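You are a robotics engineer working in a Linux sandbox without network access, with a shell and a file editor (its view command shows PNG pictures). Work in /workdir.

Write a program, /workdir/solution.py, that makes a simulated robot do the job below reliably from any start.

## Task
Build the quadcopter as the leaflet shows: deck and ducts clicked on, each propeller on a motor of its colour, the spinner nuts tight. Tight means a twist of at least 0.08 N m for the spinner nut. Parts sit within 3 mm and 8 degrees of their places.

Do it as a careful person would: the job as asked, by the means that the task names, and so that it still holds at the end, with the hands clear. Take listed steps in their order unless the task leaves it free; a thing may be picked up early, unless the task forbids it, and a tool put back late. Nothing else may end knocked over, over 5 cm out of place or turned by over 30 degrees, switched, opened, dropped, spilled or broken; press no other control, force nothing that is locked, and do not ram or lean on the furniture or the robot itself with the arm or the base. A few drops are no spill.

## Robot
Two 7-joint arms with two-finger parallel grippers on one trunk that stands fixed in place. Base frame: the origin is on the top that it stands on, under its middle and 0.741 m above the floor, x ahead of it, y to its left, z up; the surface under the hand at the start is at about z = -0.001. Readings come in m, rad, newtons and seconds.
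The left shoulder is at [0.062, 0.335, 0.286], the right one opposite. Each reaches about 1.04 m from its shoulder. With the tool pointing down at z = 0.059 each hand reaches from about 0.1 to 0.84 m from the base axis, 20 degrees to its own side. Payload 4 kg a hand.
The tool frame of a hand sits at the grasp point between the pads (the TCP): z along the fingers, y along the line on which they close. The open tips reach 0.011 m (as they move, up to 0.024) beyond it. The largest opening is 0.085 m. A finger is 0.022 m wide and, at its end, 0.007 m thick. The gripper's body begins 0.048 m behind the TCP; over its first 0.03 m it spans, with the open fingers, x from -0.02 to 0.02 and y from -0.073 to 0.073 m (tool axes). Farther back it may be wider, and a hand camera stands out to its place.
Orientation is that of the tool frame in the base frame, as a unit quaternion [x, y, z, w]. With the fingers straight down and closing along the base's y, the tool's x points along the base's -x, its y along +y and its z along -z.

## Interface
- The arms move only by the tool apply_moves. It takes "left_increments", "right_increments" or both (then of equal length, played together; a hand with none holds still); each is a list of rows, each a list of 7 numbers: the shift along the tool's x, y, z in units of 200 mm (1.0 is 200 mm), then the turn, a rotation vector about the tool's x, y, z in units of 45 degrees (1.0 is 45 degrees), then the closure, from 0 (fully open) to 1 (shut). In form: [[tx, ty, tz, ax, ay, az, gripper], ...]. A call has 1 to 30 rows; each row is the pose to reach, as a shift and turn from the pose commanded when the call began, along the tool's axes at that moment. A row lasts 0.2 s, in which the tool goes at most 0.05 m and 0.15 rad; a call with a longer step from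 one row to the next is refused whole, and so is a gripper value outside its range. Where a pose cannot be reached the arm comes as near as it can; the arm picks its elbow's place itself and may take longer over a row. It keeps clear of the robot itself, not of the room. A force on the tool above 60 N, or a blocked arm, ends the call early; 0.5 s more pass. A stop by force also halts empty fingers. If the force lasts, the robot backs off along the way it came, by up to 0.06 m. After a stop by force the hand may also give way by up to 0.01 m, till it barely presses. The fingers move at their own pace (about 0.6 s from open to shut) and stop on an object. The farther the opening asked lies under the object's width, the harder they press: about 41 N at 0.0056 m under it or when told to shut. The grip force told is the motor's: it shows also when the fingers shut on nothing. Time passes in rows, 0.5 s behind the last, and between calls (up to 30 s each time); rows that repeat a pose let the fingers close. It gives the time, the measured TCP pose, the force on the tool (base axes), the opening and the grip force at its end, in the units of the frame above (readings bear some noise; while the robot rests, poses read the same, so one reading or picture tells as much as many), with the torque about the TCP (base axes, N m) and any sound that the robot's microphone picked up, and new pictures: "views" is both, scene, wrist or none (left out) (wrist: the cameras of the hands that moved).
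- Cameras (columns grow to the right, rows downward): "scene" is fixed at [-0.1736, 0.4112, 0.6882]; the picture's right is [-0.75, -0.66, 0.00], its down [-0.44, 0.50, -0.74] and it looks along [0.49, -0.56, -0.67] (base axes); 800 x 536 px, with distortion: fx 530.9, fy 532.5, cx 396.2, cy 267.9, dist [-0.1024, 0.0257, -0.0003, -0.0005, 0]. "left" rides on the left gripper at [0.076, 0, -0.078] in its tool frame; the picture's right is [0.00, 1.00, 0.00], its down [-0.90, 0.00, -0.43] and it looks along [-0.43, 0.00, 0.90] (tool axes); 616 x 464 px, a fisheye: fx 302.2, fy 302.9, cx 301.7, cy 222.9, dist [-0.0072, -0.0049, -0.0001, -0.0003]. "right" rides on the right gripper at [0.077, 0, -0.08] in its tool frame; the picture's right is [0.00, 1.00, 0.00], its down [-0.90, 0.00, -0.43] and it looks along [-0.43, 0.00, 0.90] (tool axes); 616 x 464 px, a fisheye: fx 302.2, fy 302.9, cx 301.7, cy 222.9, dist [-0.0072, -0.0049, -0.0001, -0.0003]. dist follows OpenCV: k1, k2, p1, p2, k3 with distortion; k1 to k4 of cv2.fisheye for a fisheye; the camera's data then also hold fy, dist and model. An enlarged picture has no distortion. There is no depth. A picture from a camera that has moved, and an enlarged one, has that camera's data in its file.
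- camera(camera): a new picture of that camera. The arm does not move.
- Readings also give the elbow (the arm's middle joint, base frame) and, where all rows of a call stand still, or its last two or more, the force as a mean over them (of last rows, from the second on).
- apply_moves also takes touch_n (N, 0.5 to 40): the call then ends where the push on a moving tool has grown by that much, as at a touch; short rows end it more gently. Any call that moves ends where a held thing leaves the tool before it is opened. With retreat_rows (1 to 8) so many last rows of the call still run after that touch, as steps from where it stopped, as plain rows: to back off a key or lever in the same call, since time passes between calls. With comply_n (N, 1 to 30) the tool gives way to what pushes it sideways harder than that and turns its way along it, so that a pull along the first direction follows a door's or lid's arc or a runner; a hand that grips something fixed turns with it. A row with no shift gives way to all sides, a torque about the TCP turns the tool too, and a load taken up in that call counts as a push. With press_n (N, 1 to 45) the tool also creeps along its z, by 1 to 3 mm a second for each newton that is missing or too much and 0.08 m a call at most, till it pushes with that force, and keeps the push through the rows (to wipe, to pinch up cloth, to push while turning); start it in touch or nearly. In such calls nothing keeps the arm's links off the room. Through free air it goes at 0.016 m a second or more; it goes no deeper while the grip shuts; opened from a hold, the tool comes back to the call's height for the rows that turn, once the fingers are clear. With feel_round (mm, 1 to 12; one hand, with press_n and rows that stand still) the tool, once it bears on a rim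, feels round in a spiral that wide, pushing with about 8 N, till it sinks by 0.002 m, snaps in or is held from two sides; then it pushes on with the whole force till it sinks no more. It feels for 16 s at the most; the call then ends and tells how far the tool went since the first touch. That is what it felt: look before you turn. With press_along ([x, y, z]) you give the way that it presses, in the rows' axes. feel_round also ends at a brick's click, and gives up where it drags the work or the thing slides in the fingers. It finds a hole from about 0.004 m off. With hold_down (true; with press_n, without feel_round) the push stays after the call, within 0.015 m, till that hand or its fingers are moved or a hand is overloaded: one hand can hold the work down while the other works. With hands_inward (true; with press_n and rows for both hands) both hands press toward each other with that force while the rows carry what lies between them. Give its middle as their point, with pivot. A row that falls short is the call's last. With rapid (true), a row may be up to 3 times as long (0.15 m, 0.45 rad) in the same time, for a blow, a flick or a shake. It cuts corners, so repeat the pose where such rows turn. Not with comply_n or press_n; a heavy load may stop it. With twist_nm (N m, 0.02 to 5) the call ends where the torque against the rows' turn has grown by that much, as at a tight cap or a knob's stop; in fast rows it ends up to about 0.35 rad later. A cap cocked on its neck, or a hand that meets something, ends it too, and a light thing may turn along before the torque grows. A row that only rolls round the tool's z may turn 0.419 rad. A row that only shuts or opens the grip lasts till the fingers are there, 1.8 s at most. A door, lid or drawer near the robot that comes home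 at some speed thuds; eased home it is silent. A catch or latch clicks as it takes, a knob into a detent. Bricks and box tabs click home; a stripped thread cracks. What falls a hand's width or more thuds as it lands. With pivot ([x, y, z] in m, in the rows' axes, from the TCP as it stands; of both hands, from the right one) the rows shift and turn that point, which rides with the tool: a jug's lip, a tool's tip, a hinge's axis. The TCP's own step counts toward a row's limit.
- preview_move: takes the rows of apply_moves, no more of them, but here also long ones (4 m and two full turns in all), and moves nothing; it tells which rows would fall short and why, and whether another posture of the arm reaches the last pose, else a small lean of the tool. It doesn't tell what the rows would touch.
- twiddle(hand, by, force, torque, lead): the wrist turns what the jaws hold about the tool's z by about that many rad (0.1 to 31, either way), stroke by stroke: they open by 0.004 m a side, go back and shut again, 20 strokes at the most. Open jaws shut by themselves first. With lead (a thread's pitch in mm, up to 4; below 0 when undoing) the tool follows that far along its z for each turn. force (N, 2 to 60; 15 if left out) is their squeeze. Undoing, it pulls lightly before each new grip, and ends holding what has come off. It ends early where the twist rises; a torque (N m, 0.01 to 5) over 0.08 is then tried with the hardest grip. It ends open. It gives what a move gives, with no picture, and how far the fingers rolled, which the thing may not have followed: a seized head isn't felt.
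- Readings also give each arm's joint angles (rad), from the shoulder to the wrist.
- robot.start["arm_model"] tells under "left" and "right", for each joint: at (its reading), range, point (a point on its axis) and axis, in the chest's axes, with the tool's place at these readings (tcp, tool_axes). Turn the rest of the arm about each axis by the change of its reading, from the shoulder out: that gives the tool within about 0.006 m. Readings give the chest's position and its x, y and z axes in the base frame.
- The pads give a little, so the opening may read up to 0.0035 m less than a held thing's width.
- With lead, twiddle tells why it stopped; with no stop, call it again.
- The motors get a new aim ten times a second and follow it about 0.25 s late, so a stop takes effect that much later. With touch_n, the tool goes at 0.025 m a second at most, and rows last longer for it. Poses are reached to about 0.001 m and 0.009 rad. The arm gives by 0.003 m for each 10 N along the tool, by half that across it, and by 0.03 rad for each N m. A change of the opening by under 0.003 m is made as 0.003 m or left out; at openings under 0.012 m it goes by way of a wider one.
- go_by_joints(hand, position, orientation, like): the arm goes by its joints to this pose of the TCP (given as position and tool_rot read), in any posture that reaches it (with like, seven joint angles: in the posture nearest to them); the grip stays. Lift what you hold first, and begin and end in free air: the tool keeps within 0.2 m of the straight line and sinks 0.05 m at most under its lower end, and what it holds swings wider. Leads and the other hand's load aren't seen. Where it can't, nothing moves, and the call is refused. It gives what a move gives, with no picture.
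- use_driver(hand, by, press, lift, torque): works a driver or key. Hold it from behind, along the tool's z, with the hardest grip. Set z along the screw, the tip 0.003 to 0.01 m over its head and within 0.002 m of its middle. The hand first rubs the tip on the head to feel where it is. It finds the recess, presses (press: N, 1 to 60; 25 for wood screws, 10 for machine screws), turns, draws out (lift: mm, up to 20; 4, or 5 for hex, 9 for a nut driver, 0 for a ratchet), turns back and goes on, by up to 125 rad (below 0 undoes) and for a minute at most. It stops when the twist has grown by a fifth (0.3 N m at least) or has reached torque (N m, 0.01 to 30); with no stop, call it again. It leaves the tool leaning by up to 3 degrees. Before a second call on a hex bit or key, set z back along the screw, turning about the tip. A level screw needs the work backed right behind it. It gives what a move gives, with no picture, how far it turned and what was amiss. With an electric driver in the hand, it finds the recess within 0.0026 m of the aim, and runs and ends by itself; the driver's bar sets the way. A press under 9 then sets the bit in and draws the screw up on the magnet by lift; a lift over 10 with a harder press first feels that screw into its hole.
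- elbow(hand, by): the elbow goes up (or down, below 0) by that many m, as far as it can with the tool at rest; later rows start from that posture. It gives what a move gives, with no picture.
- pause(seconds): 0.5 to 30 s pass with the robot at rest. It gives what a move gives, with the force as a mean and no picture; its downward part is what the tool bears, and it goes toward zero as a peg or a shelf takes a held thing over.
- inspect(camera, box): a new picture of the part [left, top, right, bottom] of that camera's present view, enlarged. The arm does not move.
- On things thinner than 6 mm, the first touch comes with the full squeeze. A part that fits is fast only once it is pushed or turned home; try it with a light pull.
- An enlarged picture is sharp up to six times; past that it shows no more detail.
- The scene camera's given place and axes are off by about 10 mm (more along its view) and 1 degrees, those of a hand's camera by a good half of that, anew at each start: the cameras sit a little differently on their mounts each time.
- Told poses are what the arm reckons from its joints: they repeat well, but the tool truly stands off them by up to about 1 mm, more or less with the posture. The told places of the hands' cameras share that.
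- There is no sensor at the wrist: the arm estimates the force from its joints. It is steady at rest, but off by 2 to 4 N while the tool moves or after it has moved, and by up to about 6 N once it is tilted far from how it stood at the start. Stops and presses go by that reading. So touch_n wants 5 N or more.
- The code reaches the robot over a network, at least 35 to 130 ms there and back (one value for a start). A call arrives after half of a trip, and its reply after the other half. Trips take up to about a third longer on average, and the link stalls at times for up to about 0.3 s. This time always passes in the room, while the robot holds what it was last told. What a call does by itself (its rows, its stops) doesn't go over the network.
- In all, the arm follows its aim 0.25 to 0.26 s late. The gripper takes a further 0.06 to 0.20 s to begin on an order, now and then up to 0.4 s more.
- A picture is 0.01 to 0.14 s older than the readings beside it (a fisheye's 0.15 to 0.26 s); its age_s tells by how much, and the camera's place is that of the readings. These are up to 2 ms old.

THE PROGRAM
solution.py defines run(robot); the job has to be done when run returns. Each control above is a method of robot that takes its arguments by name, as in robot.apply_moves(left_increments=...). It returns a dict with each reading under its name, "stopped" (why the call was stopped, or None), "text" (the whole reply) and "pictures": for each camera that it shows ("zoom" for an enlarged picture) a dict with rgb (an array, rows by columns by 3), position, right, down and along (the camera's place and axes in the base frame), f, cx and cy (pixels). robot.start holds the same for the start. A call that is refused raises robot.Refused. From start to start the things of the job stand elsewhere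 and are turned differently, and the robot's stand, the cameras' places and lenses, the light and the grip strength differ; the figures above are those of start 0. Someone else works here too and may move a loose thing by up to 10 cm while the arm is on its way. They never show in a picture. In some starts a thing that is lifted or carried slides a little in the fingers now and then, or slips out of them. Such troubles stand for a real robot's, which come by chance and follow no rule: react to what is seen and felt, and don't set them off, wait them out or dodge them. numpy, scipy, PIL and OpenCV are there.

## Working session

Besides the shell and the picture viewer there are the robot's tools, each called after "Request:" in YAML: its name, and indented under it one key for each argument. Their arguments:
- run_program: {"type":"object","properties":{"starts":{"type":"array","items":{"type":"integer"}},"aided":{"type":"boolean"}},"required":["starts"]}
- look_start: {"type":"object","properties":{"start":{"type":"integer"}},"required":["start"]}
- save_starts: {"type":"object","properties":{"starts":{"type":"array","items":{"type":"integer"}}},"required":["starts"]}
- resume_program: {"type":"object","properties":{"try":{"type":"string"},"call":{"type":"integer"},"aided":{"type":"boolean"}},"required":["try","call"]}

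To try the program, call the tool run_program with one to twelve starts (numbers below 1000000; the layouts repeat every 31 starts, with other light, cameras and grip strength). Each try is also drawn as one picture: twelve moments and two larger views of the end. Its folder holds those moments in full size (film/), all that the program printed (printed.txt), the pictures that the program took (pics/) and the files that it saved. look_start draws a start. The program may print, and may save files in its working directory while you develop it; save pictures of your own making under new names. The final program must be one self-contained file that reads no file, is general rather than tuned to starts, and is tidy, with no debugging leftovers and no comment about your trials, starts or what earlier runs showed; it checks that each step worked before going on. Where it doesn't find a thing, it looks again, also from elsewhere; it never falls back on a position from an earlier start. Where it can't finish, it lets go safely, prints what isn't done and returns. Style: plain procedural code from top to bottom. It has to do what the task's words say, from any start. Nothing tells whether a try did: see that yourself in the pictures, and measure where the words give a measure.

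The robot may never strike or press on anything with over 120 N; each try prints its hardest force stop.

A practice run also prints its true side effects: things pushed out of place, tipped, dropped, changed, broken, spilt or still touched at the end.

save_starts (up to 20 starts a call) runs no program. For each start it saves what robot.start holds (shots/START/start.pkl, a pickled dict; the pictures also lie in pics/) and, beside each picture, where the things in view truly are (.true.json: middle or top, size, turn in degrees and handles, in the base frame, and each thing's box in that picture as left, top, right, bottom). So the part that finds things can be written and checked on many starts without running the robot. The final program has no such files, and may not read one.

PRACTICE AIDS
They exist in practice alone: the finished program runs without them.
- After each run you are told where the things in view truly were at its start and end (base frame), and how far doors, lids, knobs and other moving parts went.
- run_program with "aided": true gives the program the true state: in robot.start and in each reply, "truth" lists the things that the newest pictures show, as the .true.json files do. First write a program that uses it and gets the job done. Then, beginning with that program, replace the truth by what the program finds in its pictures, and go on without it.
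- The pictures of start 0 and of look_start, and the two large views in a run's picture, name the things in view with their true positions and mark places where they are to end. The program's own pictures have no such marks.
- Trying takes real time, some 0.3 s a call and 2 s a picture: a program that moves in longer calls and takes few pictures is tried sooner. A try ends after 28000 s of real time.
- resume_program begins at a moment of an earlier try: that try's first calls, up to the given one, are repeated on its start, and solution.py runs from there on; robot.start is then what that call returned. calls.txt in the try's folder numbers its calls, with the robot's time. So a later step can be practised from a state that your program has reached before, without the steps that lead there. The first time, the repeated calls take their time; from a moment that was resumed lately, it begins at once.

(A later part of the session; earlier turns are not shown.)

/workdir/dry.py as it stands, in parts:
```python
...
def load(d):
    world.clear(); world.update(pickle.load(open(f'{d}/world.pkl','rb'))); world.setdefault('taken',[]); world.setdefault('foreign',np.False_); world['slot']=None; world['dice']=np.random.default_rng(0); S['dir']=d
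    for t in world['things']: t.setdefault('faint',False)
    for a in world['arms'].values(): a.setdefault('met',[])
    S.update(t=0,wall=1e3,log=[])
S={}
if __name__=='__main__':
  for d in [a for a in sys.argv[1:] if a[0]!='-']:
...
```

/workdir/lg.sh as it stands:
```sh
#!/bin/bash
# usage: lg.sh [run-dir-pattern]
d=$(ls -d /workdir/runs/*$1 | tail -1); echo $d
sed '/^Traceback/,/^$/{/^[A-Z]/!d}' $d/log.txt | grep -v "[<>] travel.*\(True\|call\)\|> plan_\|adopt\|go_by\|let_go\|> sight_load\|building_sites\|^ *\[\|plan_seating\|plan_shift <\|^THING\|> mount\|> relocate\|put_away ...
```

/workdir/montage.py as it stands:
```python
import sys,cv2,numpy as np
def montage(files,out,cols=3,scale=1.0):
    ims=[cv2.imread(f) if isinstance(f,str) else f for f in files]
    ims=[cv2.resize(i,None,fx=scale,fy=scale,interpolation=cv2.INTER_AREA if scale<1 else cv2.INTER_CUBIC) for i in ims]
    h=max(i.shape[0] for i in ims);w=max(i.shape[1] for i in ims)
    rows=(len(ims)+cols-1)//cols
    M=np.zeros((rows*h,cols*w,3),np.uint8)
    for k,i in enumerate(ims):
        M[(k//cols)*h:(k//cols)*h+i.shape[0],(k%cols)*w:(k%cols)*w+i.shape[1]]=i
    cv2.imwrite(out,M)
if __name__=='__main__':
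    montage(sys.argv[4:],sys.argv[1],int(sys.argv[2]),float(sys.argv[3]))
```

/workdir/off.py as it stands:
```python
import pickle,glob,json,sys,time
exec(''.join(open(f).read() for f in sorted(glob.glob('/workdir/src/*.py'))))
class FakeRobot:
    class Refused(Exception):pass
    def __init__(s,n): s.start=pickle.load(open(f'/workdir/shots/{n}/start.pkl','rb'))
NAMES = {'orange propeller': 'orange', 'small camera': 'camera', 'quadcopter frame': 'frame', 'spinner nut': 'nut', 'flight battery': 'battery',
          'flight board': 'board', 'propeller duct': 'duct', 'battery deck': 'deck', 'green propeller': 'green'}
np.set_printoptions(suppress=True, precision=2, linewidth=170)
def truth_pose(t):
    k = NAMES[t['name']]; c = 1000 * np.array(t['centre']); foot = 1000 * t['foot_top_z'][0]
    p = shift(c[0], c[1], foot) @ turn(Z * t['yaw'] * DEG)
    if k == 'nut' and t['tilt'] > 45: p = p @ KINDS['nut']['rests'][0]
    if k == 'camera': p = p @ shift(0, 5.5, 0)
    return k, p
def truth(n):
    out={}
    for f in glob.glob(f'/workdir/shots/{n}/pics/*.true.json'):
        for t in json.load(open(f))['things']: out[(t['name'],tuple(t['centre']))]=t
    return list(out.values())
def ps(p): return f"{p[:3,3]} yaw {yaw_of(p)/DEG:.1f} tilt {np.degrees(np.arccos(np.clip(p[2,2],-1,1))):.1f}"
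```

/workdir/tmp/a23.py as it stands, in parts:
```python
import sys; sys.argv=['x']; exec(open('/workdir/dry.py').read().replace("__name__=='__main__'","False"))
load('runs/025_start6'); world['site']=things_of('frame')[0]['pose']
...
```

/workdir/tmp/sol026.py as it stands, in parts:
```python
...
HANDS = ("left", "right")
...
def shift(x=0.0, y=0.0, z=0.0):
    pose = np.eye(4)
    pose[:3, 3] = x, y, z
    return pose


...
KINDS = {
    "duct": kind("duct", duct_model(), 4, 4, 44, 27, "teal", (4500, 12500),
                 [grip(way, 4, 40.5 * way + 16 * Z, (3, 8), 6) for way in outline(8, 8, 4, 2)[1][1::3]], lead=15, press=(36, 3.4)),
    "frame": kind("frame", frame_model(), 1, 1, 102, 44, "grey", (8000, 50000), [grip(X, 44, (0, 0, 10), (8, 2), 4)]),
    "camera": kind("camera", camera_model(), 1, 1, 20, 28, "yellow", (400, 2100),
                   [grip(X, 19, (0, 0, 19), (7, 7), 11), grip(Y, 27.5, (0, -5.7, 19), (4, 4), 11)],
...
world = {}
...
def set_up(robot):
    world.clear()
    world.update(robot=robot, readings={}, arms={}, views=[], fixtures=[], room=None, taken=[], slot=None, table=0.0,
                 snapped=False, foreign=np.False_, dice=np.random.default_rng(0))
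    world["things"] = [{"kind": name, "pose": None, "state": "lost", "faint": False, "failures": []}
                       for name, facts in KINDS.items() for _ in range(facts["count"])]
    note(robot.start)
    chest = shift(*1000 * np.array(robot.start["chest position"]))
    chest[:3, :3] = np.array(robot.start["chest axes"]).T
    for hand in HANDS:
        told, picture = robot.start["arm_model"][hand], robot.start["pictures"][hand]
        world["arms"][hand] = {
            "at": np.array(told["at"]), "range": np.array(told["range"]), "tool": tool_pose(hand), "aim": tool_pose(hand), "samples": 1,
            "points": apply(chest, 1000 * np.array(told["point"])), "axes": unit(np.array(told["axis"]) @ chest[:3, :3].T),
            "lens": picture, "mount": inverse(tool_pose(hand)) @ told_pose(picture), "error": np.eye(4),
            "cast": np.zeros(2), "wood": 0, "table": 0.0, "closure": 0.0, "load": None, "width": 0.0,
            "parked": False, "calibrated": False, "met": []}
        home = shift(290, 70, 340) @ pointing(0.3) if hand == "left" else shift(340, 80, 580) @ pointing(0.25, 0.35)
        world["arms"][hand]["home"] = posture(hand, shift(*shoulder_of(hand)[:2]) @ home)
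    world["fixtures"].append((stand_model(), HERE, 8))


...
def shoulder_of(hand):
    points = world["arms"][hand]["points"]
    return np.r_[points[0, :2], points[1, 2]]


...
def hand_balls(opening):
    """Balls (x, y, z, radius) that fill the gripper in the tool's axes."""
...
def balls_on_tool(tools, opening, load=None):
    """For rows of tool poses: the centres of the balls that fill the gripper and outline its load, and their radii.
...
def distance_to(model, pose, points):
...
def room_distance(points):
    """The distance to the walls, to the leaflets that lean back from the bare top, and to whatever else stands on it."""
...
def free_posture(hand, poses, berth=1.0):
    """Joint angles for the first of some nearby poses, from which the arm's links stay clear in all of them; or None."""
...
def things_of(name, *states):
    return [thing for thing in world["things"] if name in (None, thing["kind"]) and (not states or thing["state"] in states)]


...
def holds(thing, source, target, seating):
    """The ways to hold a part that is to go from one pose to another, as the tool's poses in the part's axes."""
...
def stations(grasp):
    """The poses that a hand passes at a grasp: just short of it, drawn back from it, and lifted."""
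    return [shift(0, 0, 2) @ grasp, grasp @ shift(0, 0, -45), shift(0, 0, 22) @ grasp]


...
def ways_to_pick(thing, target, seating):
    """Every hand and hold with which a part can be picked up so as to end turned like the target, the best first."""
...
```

View /workdir/runs/026_start31/film.png

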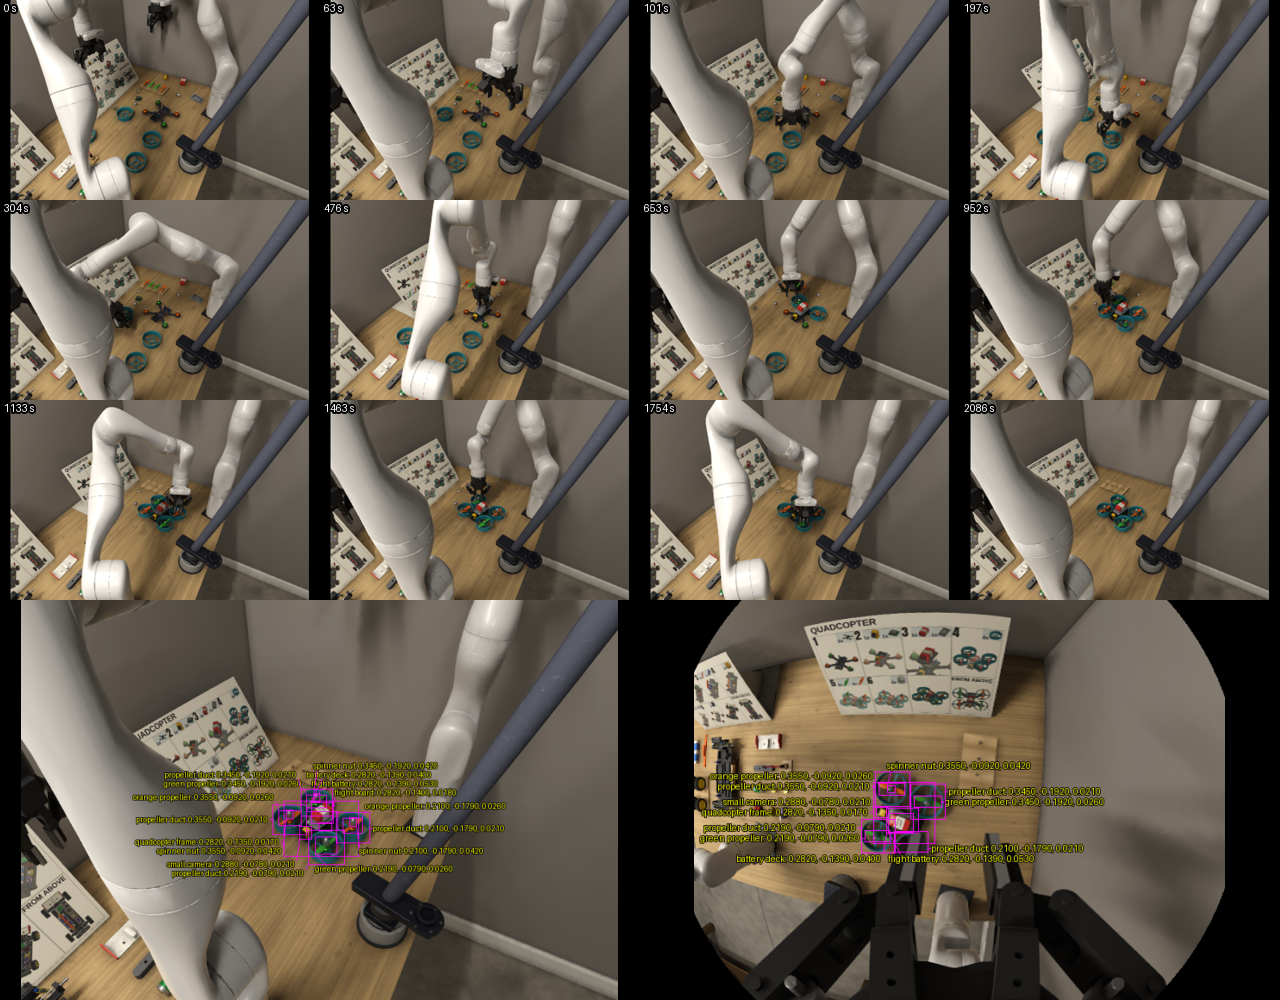

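```bash
cd /workdir && cat > why.py <<'E'
import sys; A=sys.argv[1:]; sys.argv=['x']; exec(open('/workdir/dry.py').read().replace("__name__=='__main__'","False"))
def stuck(f):
    w,jobs=pickle.load(open(f'tmp/stuck_{f}.pkl','rb')); world.clear(); world.update(w); S.update(t=0,wall=1e3,log=[]); return jobs
def culprit(hand,tools,opening,thing):
    c,r=balls_on_tool(tools,opening); hb=np.tile(hand_balls(opening),(len(c),1)); r=np.tile(r+1.5*(r>8),len(c)); c=c.reshape(-1,3)
    o=c-shoulder_of(hand)
    D={'table':c[:,2]-world['arms'][hand]['table']+2,'room':room_distance(c),'base':np.minimum(np.hypot(np.hypot(*o.T[:2]),np.maximum(o[:,2],0))-52,np.linalg.norm(o,axis=1)-80)}
    for i,(m,p,g) in enumerate(world['fixtures']): D['fix%d'%i]=distance_to(m,p,c)-g+1
    for i,t in enumerate(things_of(None,'loose','seated')):
        if t is not thing: D[t['kind']+str(i)]=distance_to(KINDS[t['kind']]['model'],t['pose'],c)
    k=min(D,key=lambda k:(D[k]-r).min()); return '%s %.1f %s'%(k,(D[k]-r).min()-1,hb[(D[k]-r).argmin()].round())
if A:
    jobs=stuck(A[0]); name,seat=jobs[0]; fr=things_of('frame')[0]; print(ps(fr['pose']),seat[:3,3],(fr['pose']@seat)[:3,3])
    for t in things_of(name,'loose'):
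        print(ps(t['pose']))
        for seating in (True,False):
            W=ways_to_pick(t,fr['pose']@seat if seating else shift(0,0,world['table']),seating); print(' ways',seating,[(w['hand'][0],round(np.degrees(np.arccos(w['tool'][2,2])))) for w in W])
        for h in holds(t,t['pose'],t['pose'],False)[:int(A[1]) if A[1:] else 8]:
            g=t['pose']@h['tool']
            print('  ',ps(h['tool']),[(hd[0],free_posture(hd,stations(g)) is not None) for hd in HANDS],culprit('right',[stations(g)[0]@shift(0,0,-b) for b in range(0,45,3)],h['width']+8,t))
E
python3 why.py 2_orange;  python3 why.py 6_orange 3; ./lg.sh 026_start64 | sed -n '/pick <battery/,/< mount/p' | cut -c1-330
```

```text
[322.07 -69.69  -5.78] yaw -86.1 tilt 0.0 [-68.  -50.   27.6] [267.62  -5.2   21.84]
[ 422.27 -261.82   10.3 ] yaw 92.1 tilt 0.0
 ways True []
 ways False []
   [ 0.    0.   13.23] yaw -0.0 tilt 180.0 [('l', True), ('r', True)] room -24.5 [  0.  23. -85.  22.]
   [ 0.    0.   13.23] yaw 180.0 tilt 180.0 [('l', True), ('r', True)] room -24.5 [  0. -23. -85.  22.]
   [ 3.09  0.   22.05] yaw 0.0 tilt 170.0 [('l', True), ('r', True)] room -24.4 [  0.  23. -85.  22.]
   [ 3.09  0.   22.05] yaw 180.0 tilt 170.0 [('l', True), ('r', True)] room -24.4 [  0. -23. -85.  22.]
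   [-3.09  0.   22.05] yaw -0.0 tilt 170.0 [('l', False), ('r', True)] room -24.5 [  0.  23. -85.  22.]
   [-3.09  0.   22.05] yaw 180.0 tilt 170.0 [('l', False), ('r', True)] room -24.5 [  0. -23. -85.  22.]
   [ 5.26  0.   18.94] yaw 0.0 tilt 160.0 [('l', True), ('r', True)] room -24.5 [  0.  23. -85.  22.]
   [ 5.26  0.   18.94] yaw 180.0 tilt 160.0 [('l', True), ('r', True)] room -24.5 [  0. -23. -85.  22.]
[ 240.   -140.     -7.61] yaw 39.9 tilt 0.0 [-68.  -50.   27.6] [ 219.93 -221.98   19.99]
[ 476.21 -435.26    9.32] yaw 97.5 tilt 0.0
 ways True []
 ways False []
   [ 0.    0.   13.23] yaw -0.0 tilt 180.0 [('l', False), ('r', True)] room -24.5 [  0.  23. -85.  22.]
   [ 0.    0.   13.23] yaw 180.0 tilt 180.0 [('l', False), ('r', True)] room -24.5 [  0. -23. -85.  22.]
   [-3.09  0.   22.05] yaw -0.0 tilt 170.0 [('l', False), ('r', True)] room -24.5 [  0.  23. -85.  22.]
 > pick <battery loose [ 57.06 -211.8 -3.79] yaw 69.0 tilt 0.0> <plan left w52 o68 cost 10.79 hold [ 4.35 0. 38.25] yaw 0.0 tilt 160.0 target [ 0. 4. 43.1] yaw 0.0 tilt 0.0> [call 229 t 389.9]
 fit 96 battery e0.69 c1.00 ok [ 57.45 -212.16 -4.28] yaw 69.5 tilt 0.0 moved [ 0.39 -0.35 -0.63]
 fit 97 battery e0.69 c1.00 ok [ 57.54 -212.31 -4.24] yaw 69.4 tilt 0.0 moved [ 0.09 -0.15 -0.59]
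 #239 {'touch_n': 7} pos [ 58.8 -208.4 34.4] F [-0.4, -0.2, 0.1] open 0.0675 0.0 []
 < pick True (16.4s)
 > insert left [ 0. 4. 43.1] yaw 0.0 tilt 0.0 [call 241 t 414.9]
 fit 98 battery e0.76 c0.76 ok [303.9 -59.99 83.88] yaw -85.9 tilt 0.3 moved [ 0.16 -0.4 0.32]
 < sight_load True held [ 9.67 -0.13 37.47] yaw -0.5 tilt 159.7 (1.2s)
 fit 99 frame+ e0.78 c0.81 ok [300.19 -60.28 -3.21] yaw -85.8 tilt 0.3 moved [ 0.08 -0.59 0.44]
 fit 100 battery e0.76 c0.76 ok [303.95 -59.78 54.53] yaw -85.8 tilt 0.2 moved [-0.02 -0.1 0.13]
 < sight_load True held [ 9.72 -0.1 37.31] yaw -0.5 tilt 159.8 (0.8s)
 fit 101 frame+ e0.79 c0.82 ok [300.04 -60.12 -3.28] yaw -85.8 tilt 0.2 moved [-0.15 0.16 0.37]
 #251 {'touch_n': 12} pos [304.2 -63.6 79.2] F [-0.4, 1.5, 4.7] open 0.0518 48.6 []
 fit 102 frame+ e0.79 c0.78 ok [300.17 -60.15 -3.93] yaw -85.8 tilt 0.2 moved [ 0.14 -0.03 -0.28]
 fit 103 battery e0.55 c0.81 ok [304.08 -63.37 43.57] yaw -85.7 tilt 14.5 moved [-0.15 -0.08 0.19]
 < sight_load True held [11.95 -0.2 33.41] yaw -0.7 tilt 145.5 (2.0s)
 #254 {'press_n': 12, 'feel_round': 2.0, 'press_along': [0.34377695079545445, -0.0019357426249835838, 0.9390493389605623]} pos [303.6 -63.3 75.7] F [-2.5, -1.4, 8.8] open 0.0518 49.2 ['the left tool went since the first touch: [-0.0007, 0.0003, -0.0027]']
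 fit 104 frame+ e0.81 c0.78 ok [298.99 -60.39 -3.29] yaw -87.1 tilt 0.2 moved [ 0.01 -0.24 0.36]
 fit 105 battery e0.59 c0.80 ok [302.94 -65.86 43.39] yaw -85.8 tilt 33.0 moved [ 0.17 -0.29 0.47]
 < sight_load True held [13.54 0.41 29.46] yaw -1.1 tilt 126.9 (3.3s)
 #257 {'press_n': 20, 'feel_round': 3.3333333333333335, 'press_along': [0.34158076632606627, -0.005513626519823234, 0.9398362516942498]} pos [303.2 -62.5 75.6] F [-4.0, -4.2, 9.3] open 0.0518 48.8 ['the left tool went since the first touch: [-0.0003, 0.0008, 0.0]']
 fit 106 frame+ e0.81 c0.80 ok [299.55 -59.47 -3.3 ] yaw -87.1 tilt 0.2 moved [0.56 0.91 0.35]
 fit 107 battery e0.69 c0.87 ok [303.43 -66.84 40.28] yaw -86.7 tilt 43.1 moved [-0.18 -0.18 -0.34]
 < sight_load True held [16.11 -0.16 31.65] yaw 179.3 tilt 117.0 (1.8s)
 < insert True (90.0s)
 fit 108 frame+ e0.79 c0.79 ok [299.86 -59.05 -3.58] yaw -87.0 tilt 0.2 moved [0.31 0.42 0.07]
 fit 109 battery e0.60 c0.81 ok [304.18 -60.77 39.49] yaw -86.9 tilt 1.8 moved [ 0.48 -1.95 -0.04]
 SEAT battery 2.0113547392248865 [ 1.98 0.37 -0.04] yaw 0.2 tilt 1.6
 < make_fast True (5.3s)
< mount True (111.7s)
```

```bash
cd /workdir && for s in 31 32 34 35 39 41 45; do ./lg.sh 026_start$s | sed -n '/insert.*43.1/,/< mount/p' | grep -A4 "touch_n': 12" | grep -v "sight_load\|< insert" | cut -c1-150; done; python3 montage.py tmp/m.png 3 0.7 runs/026_start64/f103.jpg runs/026_start64/f107.jpg runs/026_start64/f109.jpg runs/026_start64/map.png runs/026_start37/map.png runs/026_start64/f101.jpg
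```

```text
 #281 {'touch_n': 12} pos [ 274. -141.3 79.7] F [0.6, -1.6, 1.9] open 0.0301 45.0 []
 fit 118 frame+ e0.77 c0.98 ok [ 274.13 -138.43 -4.34] yaw 177.2 tilt 0.2 moved [0.27 0.68 0.15]
 fit 119 battery e0.76 c1.00 ok [ 273.77 -143.2 38.73] yaw -3.1 tilt 0.3 moved [-0.03 -0.13 -0.09]
 #275 {'touch_n': 12} pos [ 313.8 -173.6 78.3] F [0.6, 0.5, 3.1] open 0.03 44.9 []
 fit 116 frame+ e0.85 c0.92 ok [ 310.15 -173.05 -3.95] yaw -101.5 tilt 0.2 moved [-0.18 0.01 0.16]
 fit 117 battery e0.73 c1.00 ok [ 314.02 -173.3 39.48] yaw 78.7 tilt 0.4 moved [-0.03 0.06 -0.02]
 #291 {'touch_n': 12} pos [363.3 -41. 73.7] F [-0.1, -0.2, 1.7] open 0.0301 41.6 []
 fit 121 frame+ e0.83 c0.92 ok [359.06 -42.76 -7.67] yaw -68.1 tilt 0.1 moved [ 0.03 -0.14 0.11]
 fit 122 battery e0.83 c1.00 ok [362.5 -40.97 35.6 ] yaw -68.4 tilt 0.3 moved [0.05 0.21 0.08]
 #271 {'touch_n': 12} pos [ 404.2 -360.3 78. ] F [-0.5, 0.4, 3.0] open 0.0301 45.8 []
 fit 108 frame+ e0.84 c0.95 ok [ 401.12 -360.12 -5.65] yaw -85.9 tilt 0.0 moved [-0.18 -0. 0.08]
 fit 109 battery e0.77 c1.00 ok [ 404.81 -359.67 38.3 ] yaw -85.7 tilt 0.4 moved [-0.08 0. -0.08]
 #210 {'touch_n': 12} pos [392.7 8.3 80.2] F [-0.3, -0.5, 2.5] open 0.03 49.8 []
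 fit 94 frame+ e0.81 c0.94 ok [389.14 7.66 -2.64] yaw -75.8 tilt 0.0 moved [ 0.12 -0.15 0.01]
 fit 95 battery e0.73 c1.00 ok [392.94 8.45 41.14] yaw 104.2 tilt 0.2 moved [-0.12 -0.1 -0.13]
 #227 {'touch_n': 12} pos [ 365.1 -110.5 74.5] F [-0.4, 0.4, 1.4] open 0.03 44.5 []
 fit 93 frame+ e0.82 c0.96 ok [ 361.7 -111.87 -7.58] yaw -78.5 tilt 0.1 moved [-0.04 -0.23 0.4 ]
 fit 94 battery e0.74 c1.00 ok [ 365.37 -110.76 35.98] yaw -78.7 tilt 0.3 moved [-0.11 0.01 -0.1 ]
 #259 {'touch_n': 12} pos [400.5 -2.6 84.4] F [-1.9, -0.5, 3.3] open 0.03 35.3 []
 fit 106 frame+ e0.79 c0.86 ok [396.39 -1.86 0.75] yaw -93.4 tilt 0.0 moved [-0.09 0.28 0.34]
 fit 107 battery e0.78 c1.00 ok [400.28 -2.59 43.8 ] yaw -93.3 tilt 0.2 moved [-0.1 -0.07 -0.09]
```

View /workdir/tmp/m.png

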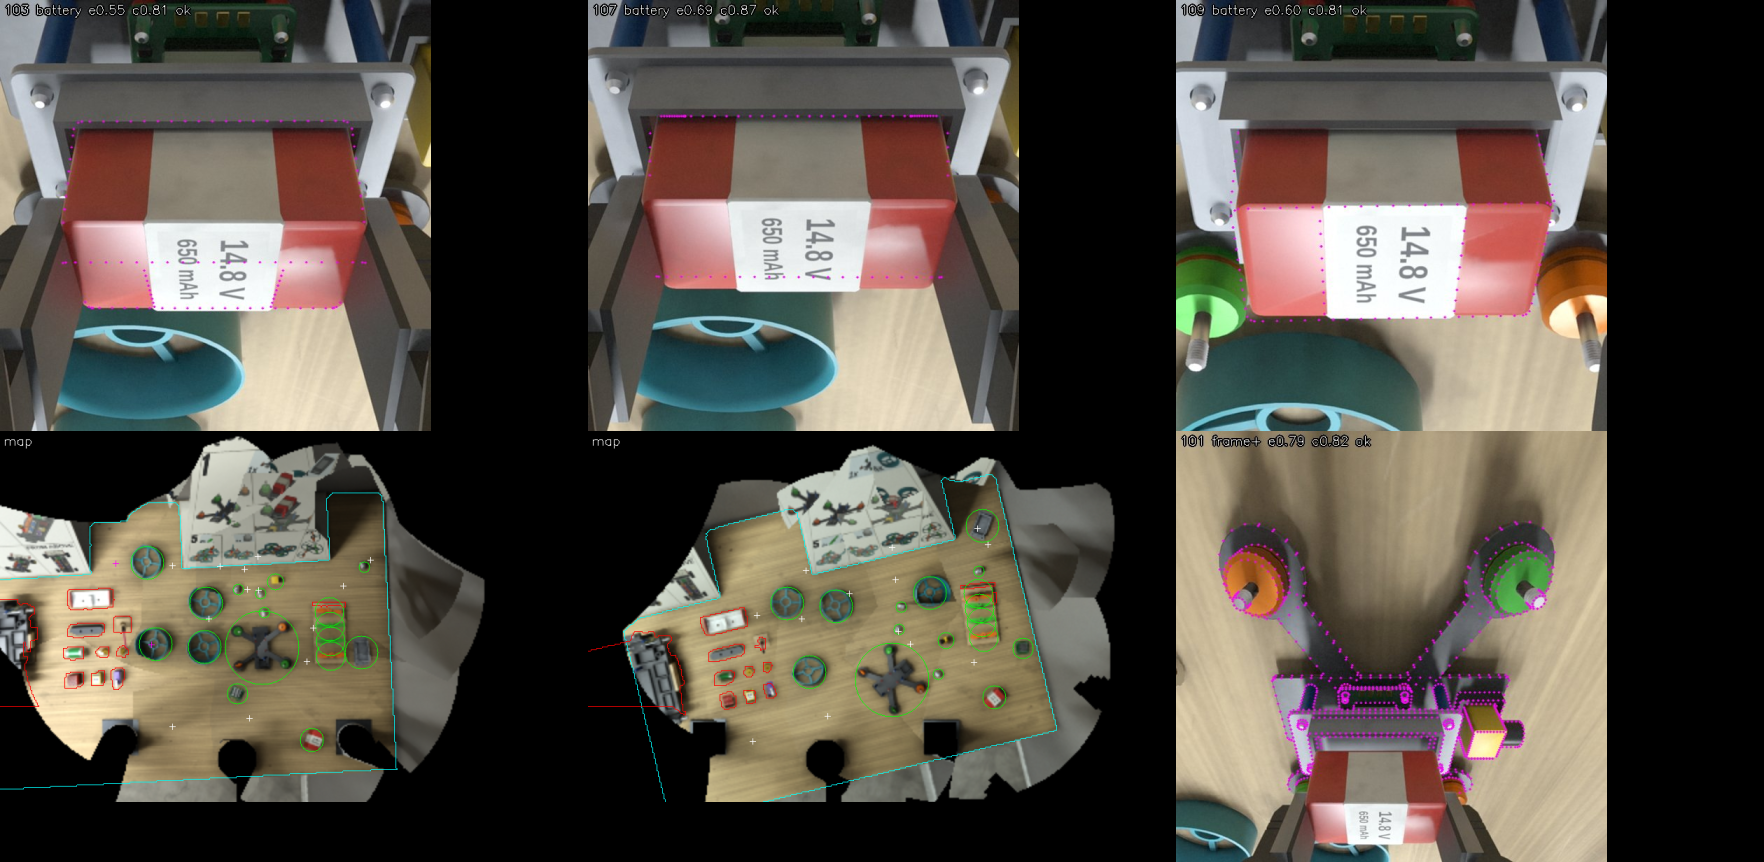

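```bash
cd /workdir && sed -n '208,213p' runs/026_start39/calls.txt; grep -n "pick <battery" runs/026_start39/log.txt | cut -c1-150; cat > solution.py <<'E'
import numpy as np
def run(robot):
    r=robot.start
    hand='left' if r['left_position'][2]<r['right_position'][2] else 'right'
    def show(t,r):
        print(t,np.round(1000*np.array(r[hand+'_position']),1),r[hand+'_wrist_force'],r[hand+'_opening'],[l for l in r['text'].splitlines() if l.startswith(('heard','stopped'))])
    show('start',r); g=1-18/85.5
    for k in range(12):
        r=robot.apply_moves(**{hand+'_increments':[[0,0,0.7/200,0,0,0,g]]*3}); show('down',r)
        if r[hand+'_wrist_force'][2]>25: break
    for k in range(12):
        r=robot.apply_moves(**{hand+'_increments':[[0,0,-1.0/200,0,0,0,g]]*3}); show('up',r)
E
```

```text
208 371.3 s inspect
209 372.5 s apply_moves
210 375.6 s apply_moves
211 375.7 s inspect
212 376.1 s inspect
213 377.1 s apply_moves
381:  > pick <battery loose [ 125.75 -174.26   -4.58] yaw 131.4 tilt 0.0> <plan left w30 o46 cost 3.65 hold [ 0.   -0.   38.54] yaw -90.0 tilt 180.0 t
```

Request:
resume_program:
  try: "026_start39"
  call: 210

```text
start 39: the program ran to its end; ended at 403 s after 24 calls; force stops 0; side effects: qc battery is still touched; picture: runs/027_start39/film.png
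truly, at the start (base frame, m): quadcopter frame middle [0.389, 0.01, 0.019], turned -75.0 degrees; flight board middle [0.544, -0.273, 0.004], turned -19.0 degrees; small camera middle [0.183, -0.093, 0.011], turned -52.0 degrees; flight battery middle [0.126, -0.174, 0.011], turned -49.0 degrees; orange propeller middle [0.312, -0.221, 0.017], turned -78.0 degrees; green propeller middle [0.353, -0.212, 0.017], turned -78.0 degrees; green propeller middle [0.394, -0.203, 0.017], turned -78.0 degrees; orange propeller middle [0.435, -0.194, 0.017], turned -78.0 degrees; battery deck middle [0.168, -0.012, 0.004], turned -102.0 degrees; propeller duct middle [0.205, 0.253, 0.011], turned -102.0 degrees; propeller duct middle [0.153, 0.099, 0.011], turned -23.0 degrees; propeller duct middle [0.444, 0.299, 0.011], turned 18.0 degrees; propeller duct middle [0.364, 0.168, 0.011], turned -77.0 degrees; spinner nut middle [0.384, -0.122, 0.005], turned -1.0 degrees; spinner nut middle [0.267, -0.046, 0.005], turned 150.0 degrees; spinner nut middle [0.252, -0.113, 0.005], turned 77.0 degrees
truly, at the end (base frame, m): quadcopter frame middle [0.389, 0.008, 0.023], turned -76.0 degrees; flight board middle [0.392, 0.009, 0.024], turned 104.0 degrees; small camera middle [0.334, -0.006, 0.027], turned -76.0 degrees; flight battery middle [0.393, 0.009, 0.057], turned -76.0 degrees; orange propeller middle [0.312, -0.221, 0.017], turned -78.0 degrees; green propeller middle [0.353, -0.212, 0.017], turned -78.0 degrees; green propeller middle [0.394, -0.203, 0.017], turned -78.0 degrees; orange propeller middle [0.435, -0.194, 0.017], turned -78.0 degrees; battery deck middle [0.393, 0.009, 0.047], turned -76.0 degrees; propeller duct middle [0.205, 0.253, 0.011], turned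 -102.0 degrees; propeller duct middle [0.153, 0.099, 0.011], turned -23.0 degrees; propeller duct middle [0.444, 0.299, 0.011], turned 18.0 degrees; propeller duct middle [0.364, 0.168, 0.011], turned -77.0 degrees; spinner nut middle [0.384, -0.122, 0.005], turned -1.0 degrees; spinner nut middle [0.267, -0.046, 0.005], turned 150.0 degrees; spinner nut middle [0.252, -0.113, 0.005], turned 77.0 degrees
start [393.    8.5  80.1] [-0.3, -0.5, 2.5] 0.03 []
down [393.1   8.4  79.6] [-0.7, 0.0, 3.9] 0.03 []
down [392.9   8.3  79.5] [-1.1, 0.8, 6.2] 0.03 []
down [392.9   8.3  79.5] [-1.2, 0.8, 6.2] 0.03 []
down [392.9   8.3  79.4] [-1.6, 1.1, 8.2] 0.03 []
down [392.9   8.   78.8] [-2.0, 1.4, 9.5] 0.03 []
down [392.9   8.   78.8] [-1.9, 1.4, 9.3] 0.03 []
down [392.9   8.   78.3] [-1.4, -0.2, 8.9] 0.03 []
down [393.1   8.1  78.1] [-1.4, -0.2, 9.1] 0.03 []
down [393.1   8.   77.3] [-1.6, -0.5, 10.1] 0.03 []
down [393.1   8.1  77.3] [-1.9, -0.1, 11.9] 0.03 []
down [393.1   8.1  77.2] [-2.4, 0.6, 14.0] 0.03 []
down [393.2   8.1  77.2] [-2.2, 0.4, 13.9] 0.03 []
up [393.2   8.1  77.2] [-2.0, 0.2, 12.0] 0.03 []
up [393.2   8.1  77.2] [-1.6, -0.4, 10.0] 0.03 []
up [393.2   8.1  77.2] [-1.0, -0.8, 8.0] 0.03 []
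up [393.2   8.1  77.2] [-0.7, -1.4, 5.9] 0.03 []
up [393.2   8.1  77.2] [-0.1, -2.3, 3.9] 0.03 []
up [393.    8.5  77.3] [0.3, -1.0, 1.5] 0.03 []
up [392.8   8.5  77.4] [-0.2, -0.8, -1.0] 0.03 []
up [392.5   8.7  77.5] [-0.5, -0.3, -1.4] 0.03 []
up [392.8   8.6  78.6] [-1.2, -0.6, -1.9] 0.03 []
up [392.9   8.9  79.7] [-0.9, -1.0, -1.4] 0.03 []
up [392.7   8.7  80.7] [-0.8, -0.8, -1.7] 0.03 []
up [393.    8.7  81.6] [-0.6, -1.3, -1.5] 0.03 []
```

```bash
cd /workdir; grep -n "> insert\|touch_n': 12\|REFUSED" runs/026_start39/log.txt | cut -c1-130 | head -24; cat > solution.py <<'E'
import numpy as np
def run(robot):
    r=robot.start
    hand='left' if r['left_position'][2]<r['right_position'][2] else 'right'
    def show(t,r):
        print(t,round(1000*r[hand+'_position'][2],1),r[hand+'_wrist_force'][2],*[l for l in r['text'].splitlines() if l.startswith(('heard','stopped'))],end='; ')
    show('start',r); g=min(1,1-(1000*r[hand+'_opening']-12)/85.5)
    for k in range(20):
        r=robot.apply_moves(**{hand+'_increments':[[0,0,1.0/200,0,0,0,g]]*3}); show('d',r)
        if r[hand+'_wrist_force'][2]>32: break
    for k in range(k+7):
        r=robot.apply_moves(**{hand+'_increments':[[0,0,-1.0/200,0,0,0,g]]*3}); show('u',r)
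E
```

```text
232:  > insert left [  0.  -51.3  12.3] yaw 0.0 tilt 0.0 [call 110 t 231.0]
243:    #119 apply_moves {'touch_n': 12} pos [338.7  -2.2  44.8] F [-0.4, -1.2, 2.2] M [0.23, -0.02, 0.22] open 0.0188 49.8  []
280:  > insert right [ 0.   4.  16.2] yaw 0.0 tilt 0.0 [call 135 t 267.4]
291:    #144 apply_moves {'touch_n': 12} pos [392.4   8.9  42.8] F [-0.4, 0.6, 5.0] M [0.1, -0.07, 0.05] open 0.022 49.6  []
325:  > insert right [ 0.   4.  38.1] yaw 180.0 tilt 0.0 [call 161 t 308.2]
336:    #170 apply_moves {'touch_n': 12} pos [391.8  11.1  62.1] F [-1.5, 0.1, 7.5] M [-0.1, -0.18, 0.18] open 0.0369 50.6  []
390:  > insert left [ 0.   4.  43.1] yaw 180.0 tilt 0.0 [call 201 t 363.8]
401:    #210 apply_moves {'touch_n': 12} pos [392.7   8.3  80.2] F [-0.3, -0.5, 2.5] M [-0.09, -0.01, 0.2] open 0.03 49.8  []
470:  > insert left [68. 50. 12.] yaw -90.0 tilt 0.0 [call 247 t 445.6]
481:    #257 apply_moves {'touch_n': 12} pos [433.7 -82.1  41.5] F [-1.6, 0.0, 5.7] M [0.18, -0.18, 0.34] open 0.0048 46.5  []
537:  > insert left [-68.  50.  12.] yaw 0.0 tilt 0.0 [call 287 t 507.6]
548:    #296 apply_moves {'touch_n': 12} pos [457.2  64.1  41.2] F [-2.1, -0.5, 3.7] M [0.27, -0.17, 0.3] open 0.0048 47.0  []
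602:  > insert right [-68. -50.  12.] yaw 0.0 tilt 0.0 [call 325 t 562.8]
613:    #334 apply_moves {'touch_n': 12} pos [346.   95.9  39.6] F [-0.5, -0.4, 7.3] M [-0.09, -0.15, 0.06] open 0.0048 46.8  []
666:  > insert right [ 68. -50.  12.] yaw 180.0 tilt 0.0 [call 365 t 622.6]
677:    #375 apply_moves {'touch_n': 12} pos [392.5 -93.   39.7] F [-1.5, 0.2, 8.3] M [-0.03, -0.06, -0.01] open 0.0048 46.4  []
734:  > insert left [68.  50.  27.6] yaw 90.0 tilt 0.0 [call 405 t 684.2]
745:    #414 apply_moves {'touch_n': 12} pos [454.5 -45.9  50.9] F [-0.1, -2.5, 0.6] M [0.47, 0.13, 0.41] open 0.014 50.0  []
781:  > insert left [-68.   50.   27.6] yaw 90.0 tilt 0.0 [call 430 t 725.1]
792:    #439 apply_moves {'touch_n': 12} pos [420.3  85.1  50.4] F [-1.1, -0.4, 2.0] M [0.12, -0.03, 0.31] open 0.014 49.1  []
826:  > insert left [-68.  -50.   27.6] yaw -90.0 tilt 0.0 [call 455 t 766.6]
837:    #464 apply_moves {'touch_n': 12} pos [324.   60.2  51.5] F [0.0, 0.1, 0.2] M [-0.01, 0.17, 0.32] open 0.014 49.3  []
871:  > insert left [ 68.  -50.   27.6] yaw -90.0 tilt 0.0 [call 480 t 805.2]
882:    #489 apply_moves {'touch_n': 12} pos [358.  -70.9  50.7] F [0.0, -0.2, 4.0] M [0.16, 0.15, 0.35] open 0.014 49.8  []
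```

Request:
resume_program:
  try: "026_start39"
  call: 119

```text
start 39: the program ran to its end; ended at 287 s after 38 calls; force stops 0; side effects: qc camera is still touched; picture: runs/028_start39/film.png
truly, at the start (base frame, m): quadcopter frame middle [0.389, 0.01, 0.019], turned -75.0 degrees; flight board middle [0.544, -0.273, 0.004], turned -19.0 degrees; small camera middle [0.183, -0.093, 0.011], turned -52.0 degrees; flight battery middle [0.126, -0.174, 0.011], turned -49.0 degrees; orange propeller middle [0.312, -0.221, 0.017], turned -78.0 degrees; green propeller middle [0.353, -0.212, 0.017], turned -78.0 degrees; green propeller middle [0.394, -0.203, 0.017], turned -78.0 degrees; orange propeller middle [0.435, -0.194, 0.017], turned -78.0 degrees; battery deck middle [0.168, -0.012, 0.004], turned -102.0 degrees; propeller duct middle [0.205, 0.253, 0.011], turned -102.0 degrees; propeller duct middle [0.153, 0.099, 0.011], turned -23.0 degrees; propeller duct middle [0.444, 0.299, 0.011], turned 18.0 degrees; propeller duct middle [0.364, 0.168, 0.011], turned -77.0 degrees; spinner nut middle [0.384, -0.122, 0.005], turned -1.0 degrees; spinner nut middle [0.267, -0.046, 0.005], turned 150.0 degrees; spinner nut middle [0.252, -0.113, 0.005], turned 77.0 degrees
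truly, at the end (base frame, m): quadcopter frame middle [0.389, 0.01, 0.019], turned -75.0 degrees; flight board middle [0.544, -0.273, 0.004], turned -19.0 degrees; small camera middle [0.334, -0.004, 0.029], turned -76.0 degrees; flight battery middle [0.126, -0.174, 0.011], turned -49.0 degrees; orange propeller middle [0.312, -0.221, 0.017], turned -78.0 degrees; green propeller middle [0.353, -0.212, 0.017], turned -78.0 degrees; green propeller middle [0.394, -0.203, 0.017], turned -78.0 degrees; orange propeller middle [0.435, -0.194, 0.017], turned -78.0 degrees; battery deck middle [0.168, -0.012, 0.004], turned -102.0 degrees; propeller duct middle [0.205, 0.253, 0.011], turned -102.0 degrees; propeller duct middle [0.153, 0.099, 0.011], turned -23.0 degrees; propeller duct middle [0.444, 0.299, 0.011], turned 18.0 degrees; propeller duct middle [0.364, 0.168, 0.011], turned -77.0 degrees; spinner nut middle [0.384, -0.122, 0.005], turned -1.0 degrees; spinner nut middle [0.267, -0.046, 0.005], turned 150.0 degrees; spinner nut middle [0.252, -0.113, 0.005], turned 77.0 degrees
start 44.9 2.2; d 44.9 3.8; d 44.9 6.0; d 44.9 8.4; d 44.9 10.8; d 44.9 12.2; d 44.9 15.6; d 44.9 15.7; d 45.2 19.9; d 45.2 19.3; d 45.2 24.5; d 45.2 25.3; d 45.2 27.7; d 45.2 28.8; d 45.2 28.9; d 45.2 30.6; d 45.1 33.4; u 45.1 31.9; u 45.1 31.6; u 45.1 28.7; u 45.1 28.5; u 45.0 26.3; u 45.0 22.9; u 45.0 19.9; u 45.0 18.9; u 45.0 17.1; u 45.0 14.5; u 45.0 12.4; u 45.0 10.3; u 45.0 8.2; u 45.0 6.0; u 45.0 4.6; u 44.9 2.2; u 45.7 1.3; u 46.8 1.0; u 47.9 0.2; u 48.6 -0.6; u 49.7 -0.4; u 50.5 -0.1;
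```

Request:
resume_program:
  try: "026_start39"
  call: 144

```text
start 39: the program ran to its end; ended at 321 s after 34 calls; force stops 0; side effects: qc board is still touched; picture: runs/029_start39/film.png
truly, at the start (base frame, m): quadcopter frame middle [0.389, 0.01, 0.019], turned -75.0 degrees; flight board middle [0.544, -0.273, 0.004], turned -19.0 degrees; small camera middle [0.183, -0.093, 0.011], turned -52.0 degrees; flight battery middle [0.126, -0.174, 0.011], turned -49.0 degrees; orange propeller middle [0.312, -0.221, 0.017], turned -78.0 degrees; green propeller middle [0.353, -0.212, 0.017], turned -78.0 degrees; green propeller middle [0.394, -0.203, 0.017], turned -78.0 degrees; orange propeller middle [0.435, -0.194, 0.017], turned -78.0 degrees; battery deck middle [0.168, -0.012, 0.004], turned -102.0 degrees; propeller duct middle [0.205, 0.253, 0.011], turned -102.0 degrees; propeller duct middle [0.153, 0.099, 0.011], turned -23.0 degrees; propeller duct middle [0.444, 0.299, 0.011], turned 18.0 degrees; propeller duct middle [0.364, 0.168, 0.011], turned -77.0 degrees; spinner nut middle [0.384, -0.122, 0.005], turned -1.0 degrees; spinner nut middle [0.267, -0.046, 0.005], turned 150.0 degrees; spinner nut middle [0.252, -0.113, 0.005], turned 77.0 degrees
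truly, at the end (base frame, m): quadcopter frame middle [0.389, 0.01, 0.019], turned -75.0 degrees; flight board middle [0.392, 0.01, 0.026], turned 105.0 degrees; small camera middle [0.334, -0.004, 0.023], turned -75.0 degrees; flight battery middle [0.126, -0.174, 0.011], turned -49.0 degrees; orange propeller middle [0.312, -0.221, 0.017], turned -78.0 degrees; green propeller middle [0.353, -0.212, 0.017], turned -78.0 degrees; green propeller middle [0.394, -0.203, 0.017], turned -78.0 degrees; orange propeller middle [0.435, -0.194, 0.017], turned -78.0 degrees; battery deck middle [0.168, -0.012, 0.004], turned -102.0 degrees; propeller duct middle [0.205, 0.253, 0.011], turned -102.0 degrees; propeller duct middle [0.153, 0.099, 0.011], turned -23.0 degrees; propeller duct middle [0.444, 0.299, 0.011], turned 18.0 degrees; propeller duct middle [0.364, 0.168, 0.011], turned -77.0 degrees; spinner nut middle [0.384, -0.122, 0.005], turned -1.0 degrees; spinner nut middle [0.267, -0.046, 0.005], turned 150.0 degrees; spinner nut middle [0.252, -0.113, 0.005], turned 77.0 degrees
start 42.7 5.0; d 42.7 6.2; d 42.7 8.0; d 42.7 10.5; d 42.6 12.3; d 42.5 13.2; d 42.5 17.8; d 42.6 19.0; d 42.6 19.2; d 42.5 22.2; d 42.4 23.1; d 42.3 24.3; d 42.3 27.0; d 42.3 30.5; d 42.2 32.1; u 42.2 29.2; u 42.2 28.3; u 42.2 25.5; u 42.0 23.0; u 42.0 19.4; u 42.0 20.5; u 42.0 15.5; u 41.9 14.4; u 41.9 11.9; u 41.9 10.3; u 41.9 6.9; u 41.9 5.9; u 42.0 4.6; u 42.1 2.0; u 43.0 1.3; u 44.1 0.9; u 44.8 1.1; u 45.7 1.0; u 47.1 0.8; u 47.8 0.7;
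```

Request:
resume_program:
  try: "026_start39"
  call: 414

```text
start 39: the program ran to its end; ended at 753 s after 46 calls; force stops 0; side effects: qc prop0 is still touched; picture: runs/030_start39/film.png
truly, at the start (base frame, m): quadcopter frame middle [0.389, 0.01, 0.019], turned -75.0 degrees; flight board middle [0.544, -0.273, 0.004], turned -19.0 degrees; small camera middle [0.183, -0.093, 0.011], turned -52.0 degrees; flight battery middle [0.126, -0.174, 0.011], turned -49.0 degrees; orange propeller middle [0.312, -0.221, 0.017], turned -78.0 degrees; green propeller middle [0.353, -0.212, 0.017], turned -78.0 degrees; green propeller middle [0.394, -0.203, 0.017], turned -78.0 degrees; orange propeller middle [0.435, -0.194, 0.017], turned -78.0 degrees; battery deck middle [0.168, -0.012, 0.004], turned -102.0 degrees; propeller duct middle [0.205, 0.253, 0.011], turned -102.0 degrees; propeller duct middle [0.153, 0.099, 0.011], turned -23.0 degrees; propeller duct middle [0.444, 0.299, 0.011], turned 18.0 degrees; propeller duct middle [0.364, 0.168, 0.011], turned -77.0 degrees; spinner nut middle [0.384, -0.122, 0.005], turned -1.0 degrees; spinner nut middle [0.267, -0.046, 0.005], turned 150.0 degrees; spinner nut middle [0.252, -0.113, 0.005], turned 77.0 degrees
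truly, at the end (base frame, m): quadcopter frame middle [0.389, 0.007, 0.019], turned -76.0 degrees; small camera middle [0.333, -0.007, 0.023], turned -76.0 degrees; flight battery middle [0.393, 0.008, 0.055], turned -76.0 degrees; orange propeller middle [0.454, -0.047, 0.037], turned -166.0 degrees; green propeller middle [0.353, -0.212, 0.017], turned -78.0 degrees; green propeller middle [0.394, -0.203, 0.017], turned -78.0 degrees; orange propeller middle [0.435, -0.194, 0.017], turned -78.0 degrees; battery deck middle [0.393, 0.008, 0.042], turned -76.0 degrees; propeller duct middle [0.357, -0.071, 0.023], turned -77.0 degrees; propeller duct middle [0.324, 0.061, 0.023], turned -165.0 degrees; propeller duct middle [0.454, -0.047, 0.023], turned -165.0 degrees; propeller duct middle [0.421, 0.085, 0.023], turned -165.0 degrees; spinner nut middle [0.203, -0.011, 0.007], turned -27.0 degrees; spinner nut middle [0.267, -0.046, 0.005], turned 150.0 degrees; spinner nut middle [0.252, -0.113, 0.005], turned 77.0 degrees; spinner nut middle [0.676, -0.262, 0.005], turned -20.0 degrees
start 50.9 0.6; d 50.4 1.6; d 50.4 3.1; d 50.4 4.9; d 50.4 6.6; d 50.4 8.3; d 50.4 9.8; d 50.4 11.4; d 50.4 13.2; d 50.4 15.0; d 50.4 16.2; d 50.4 17.8; d 50.4 19.7; d 50.4 21.3; d 50.4 23.2; d 50.4 25.0; d 50.4 26.8; d 50.2 28.4; d 50.1 29.8; d 49.1 30.1; d 48.0 30.7; u 48.0 28.2; u 48.0 26.6; u 48.0 24.6; u 48.0 22.9; u 48.0 21.3; u 48.0 19.2; u 48.0 17.5; u 48.0 15.7; u 48.0 13.8; u 48.0 12.5; u 48.0 10.7; u 48.0 9.2; u 48.0 7.4; u 48.0 6.0; u 48.0 4.4; u 48.0 2.7; u 48.1 1.2; u 48.8 -0.3; u 49.9 0.4; u 50.9 0.9; u 51.9 0.7; u 52.7 0.1; u 53.8 0.1; u 54.8 -0.2; u 55.8 0.0; u 57.0 -0.4;
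```

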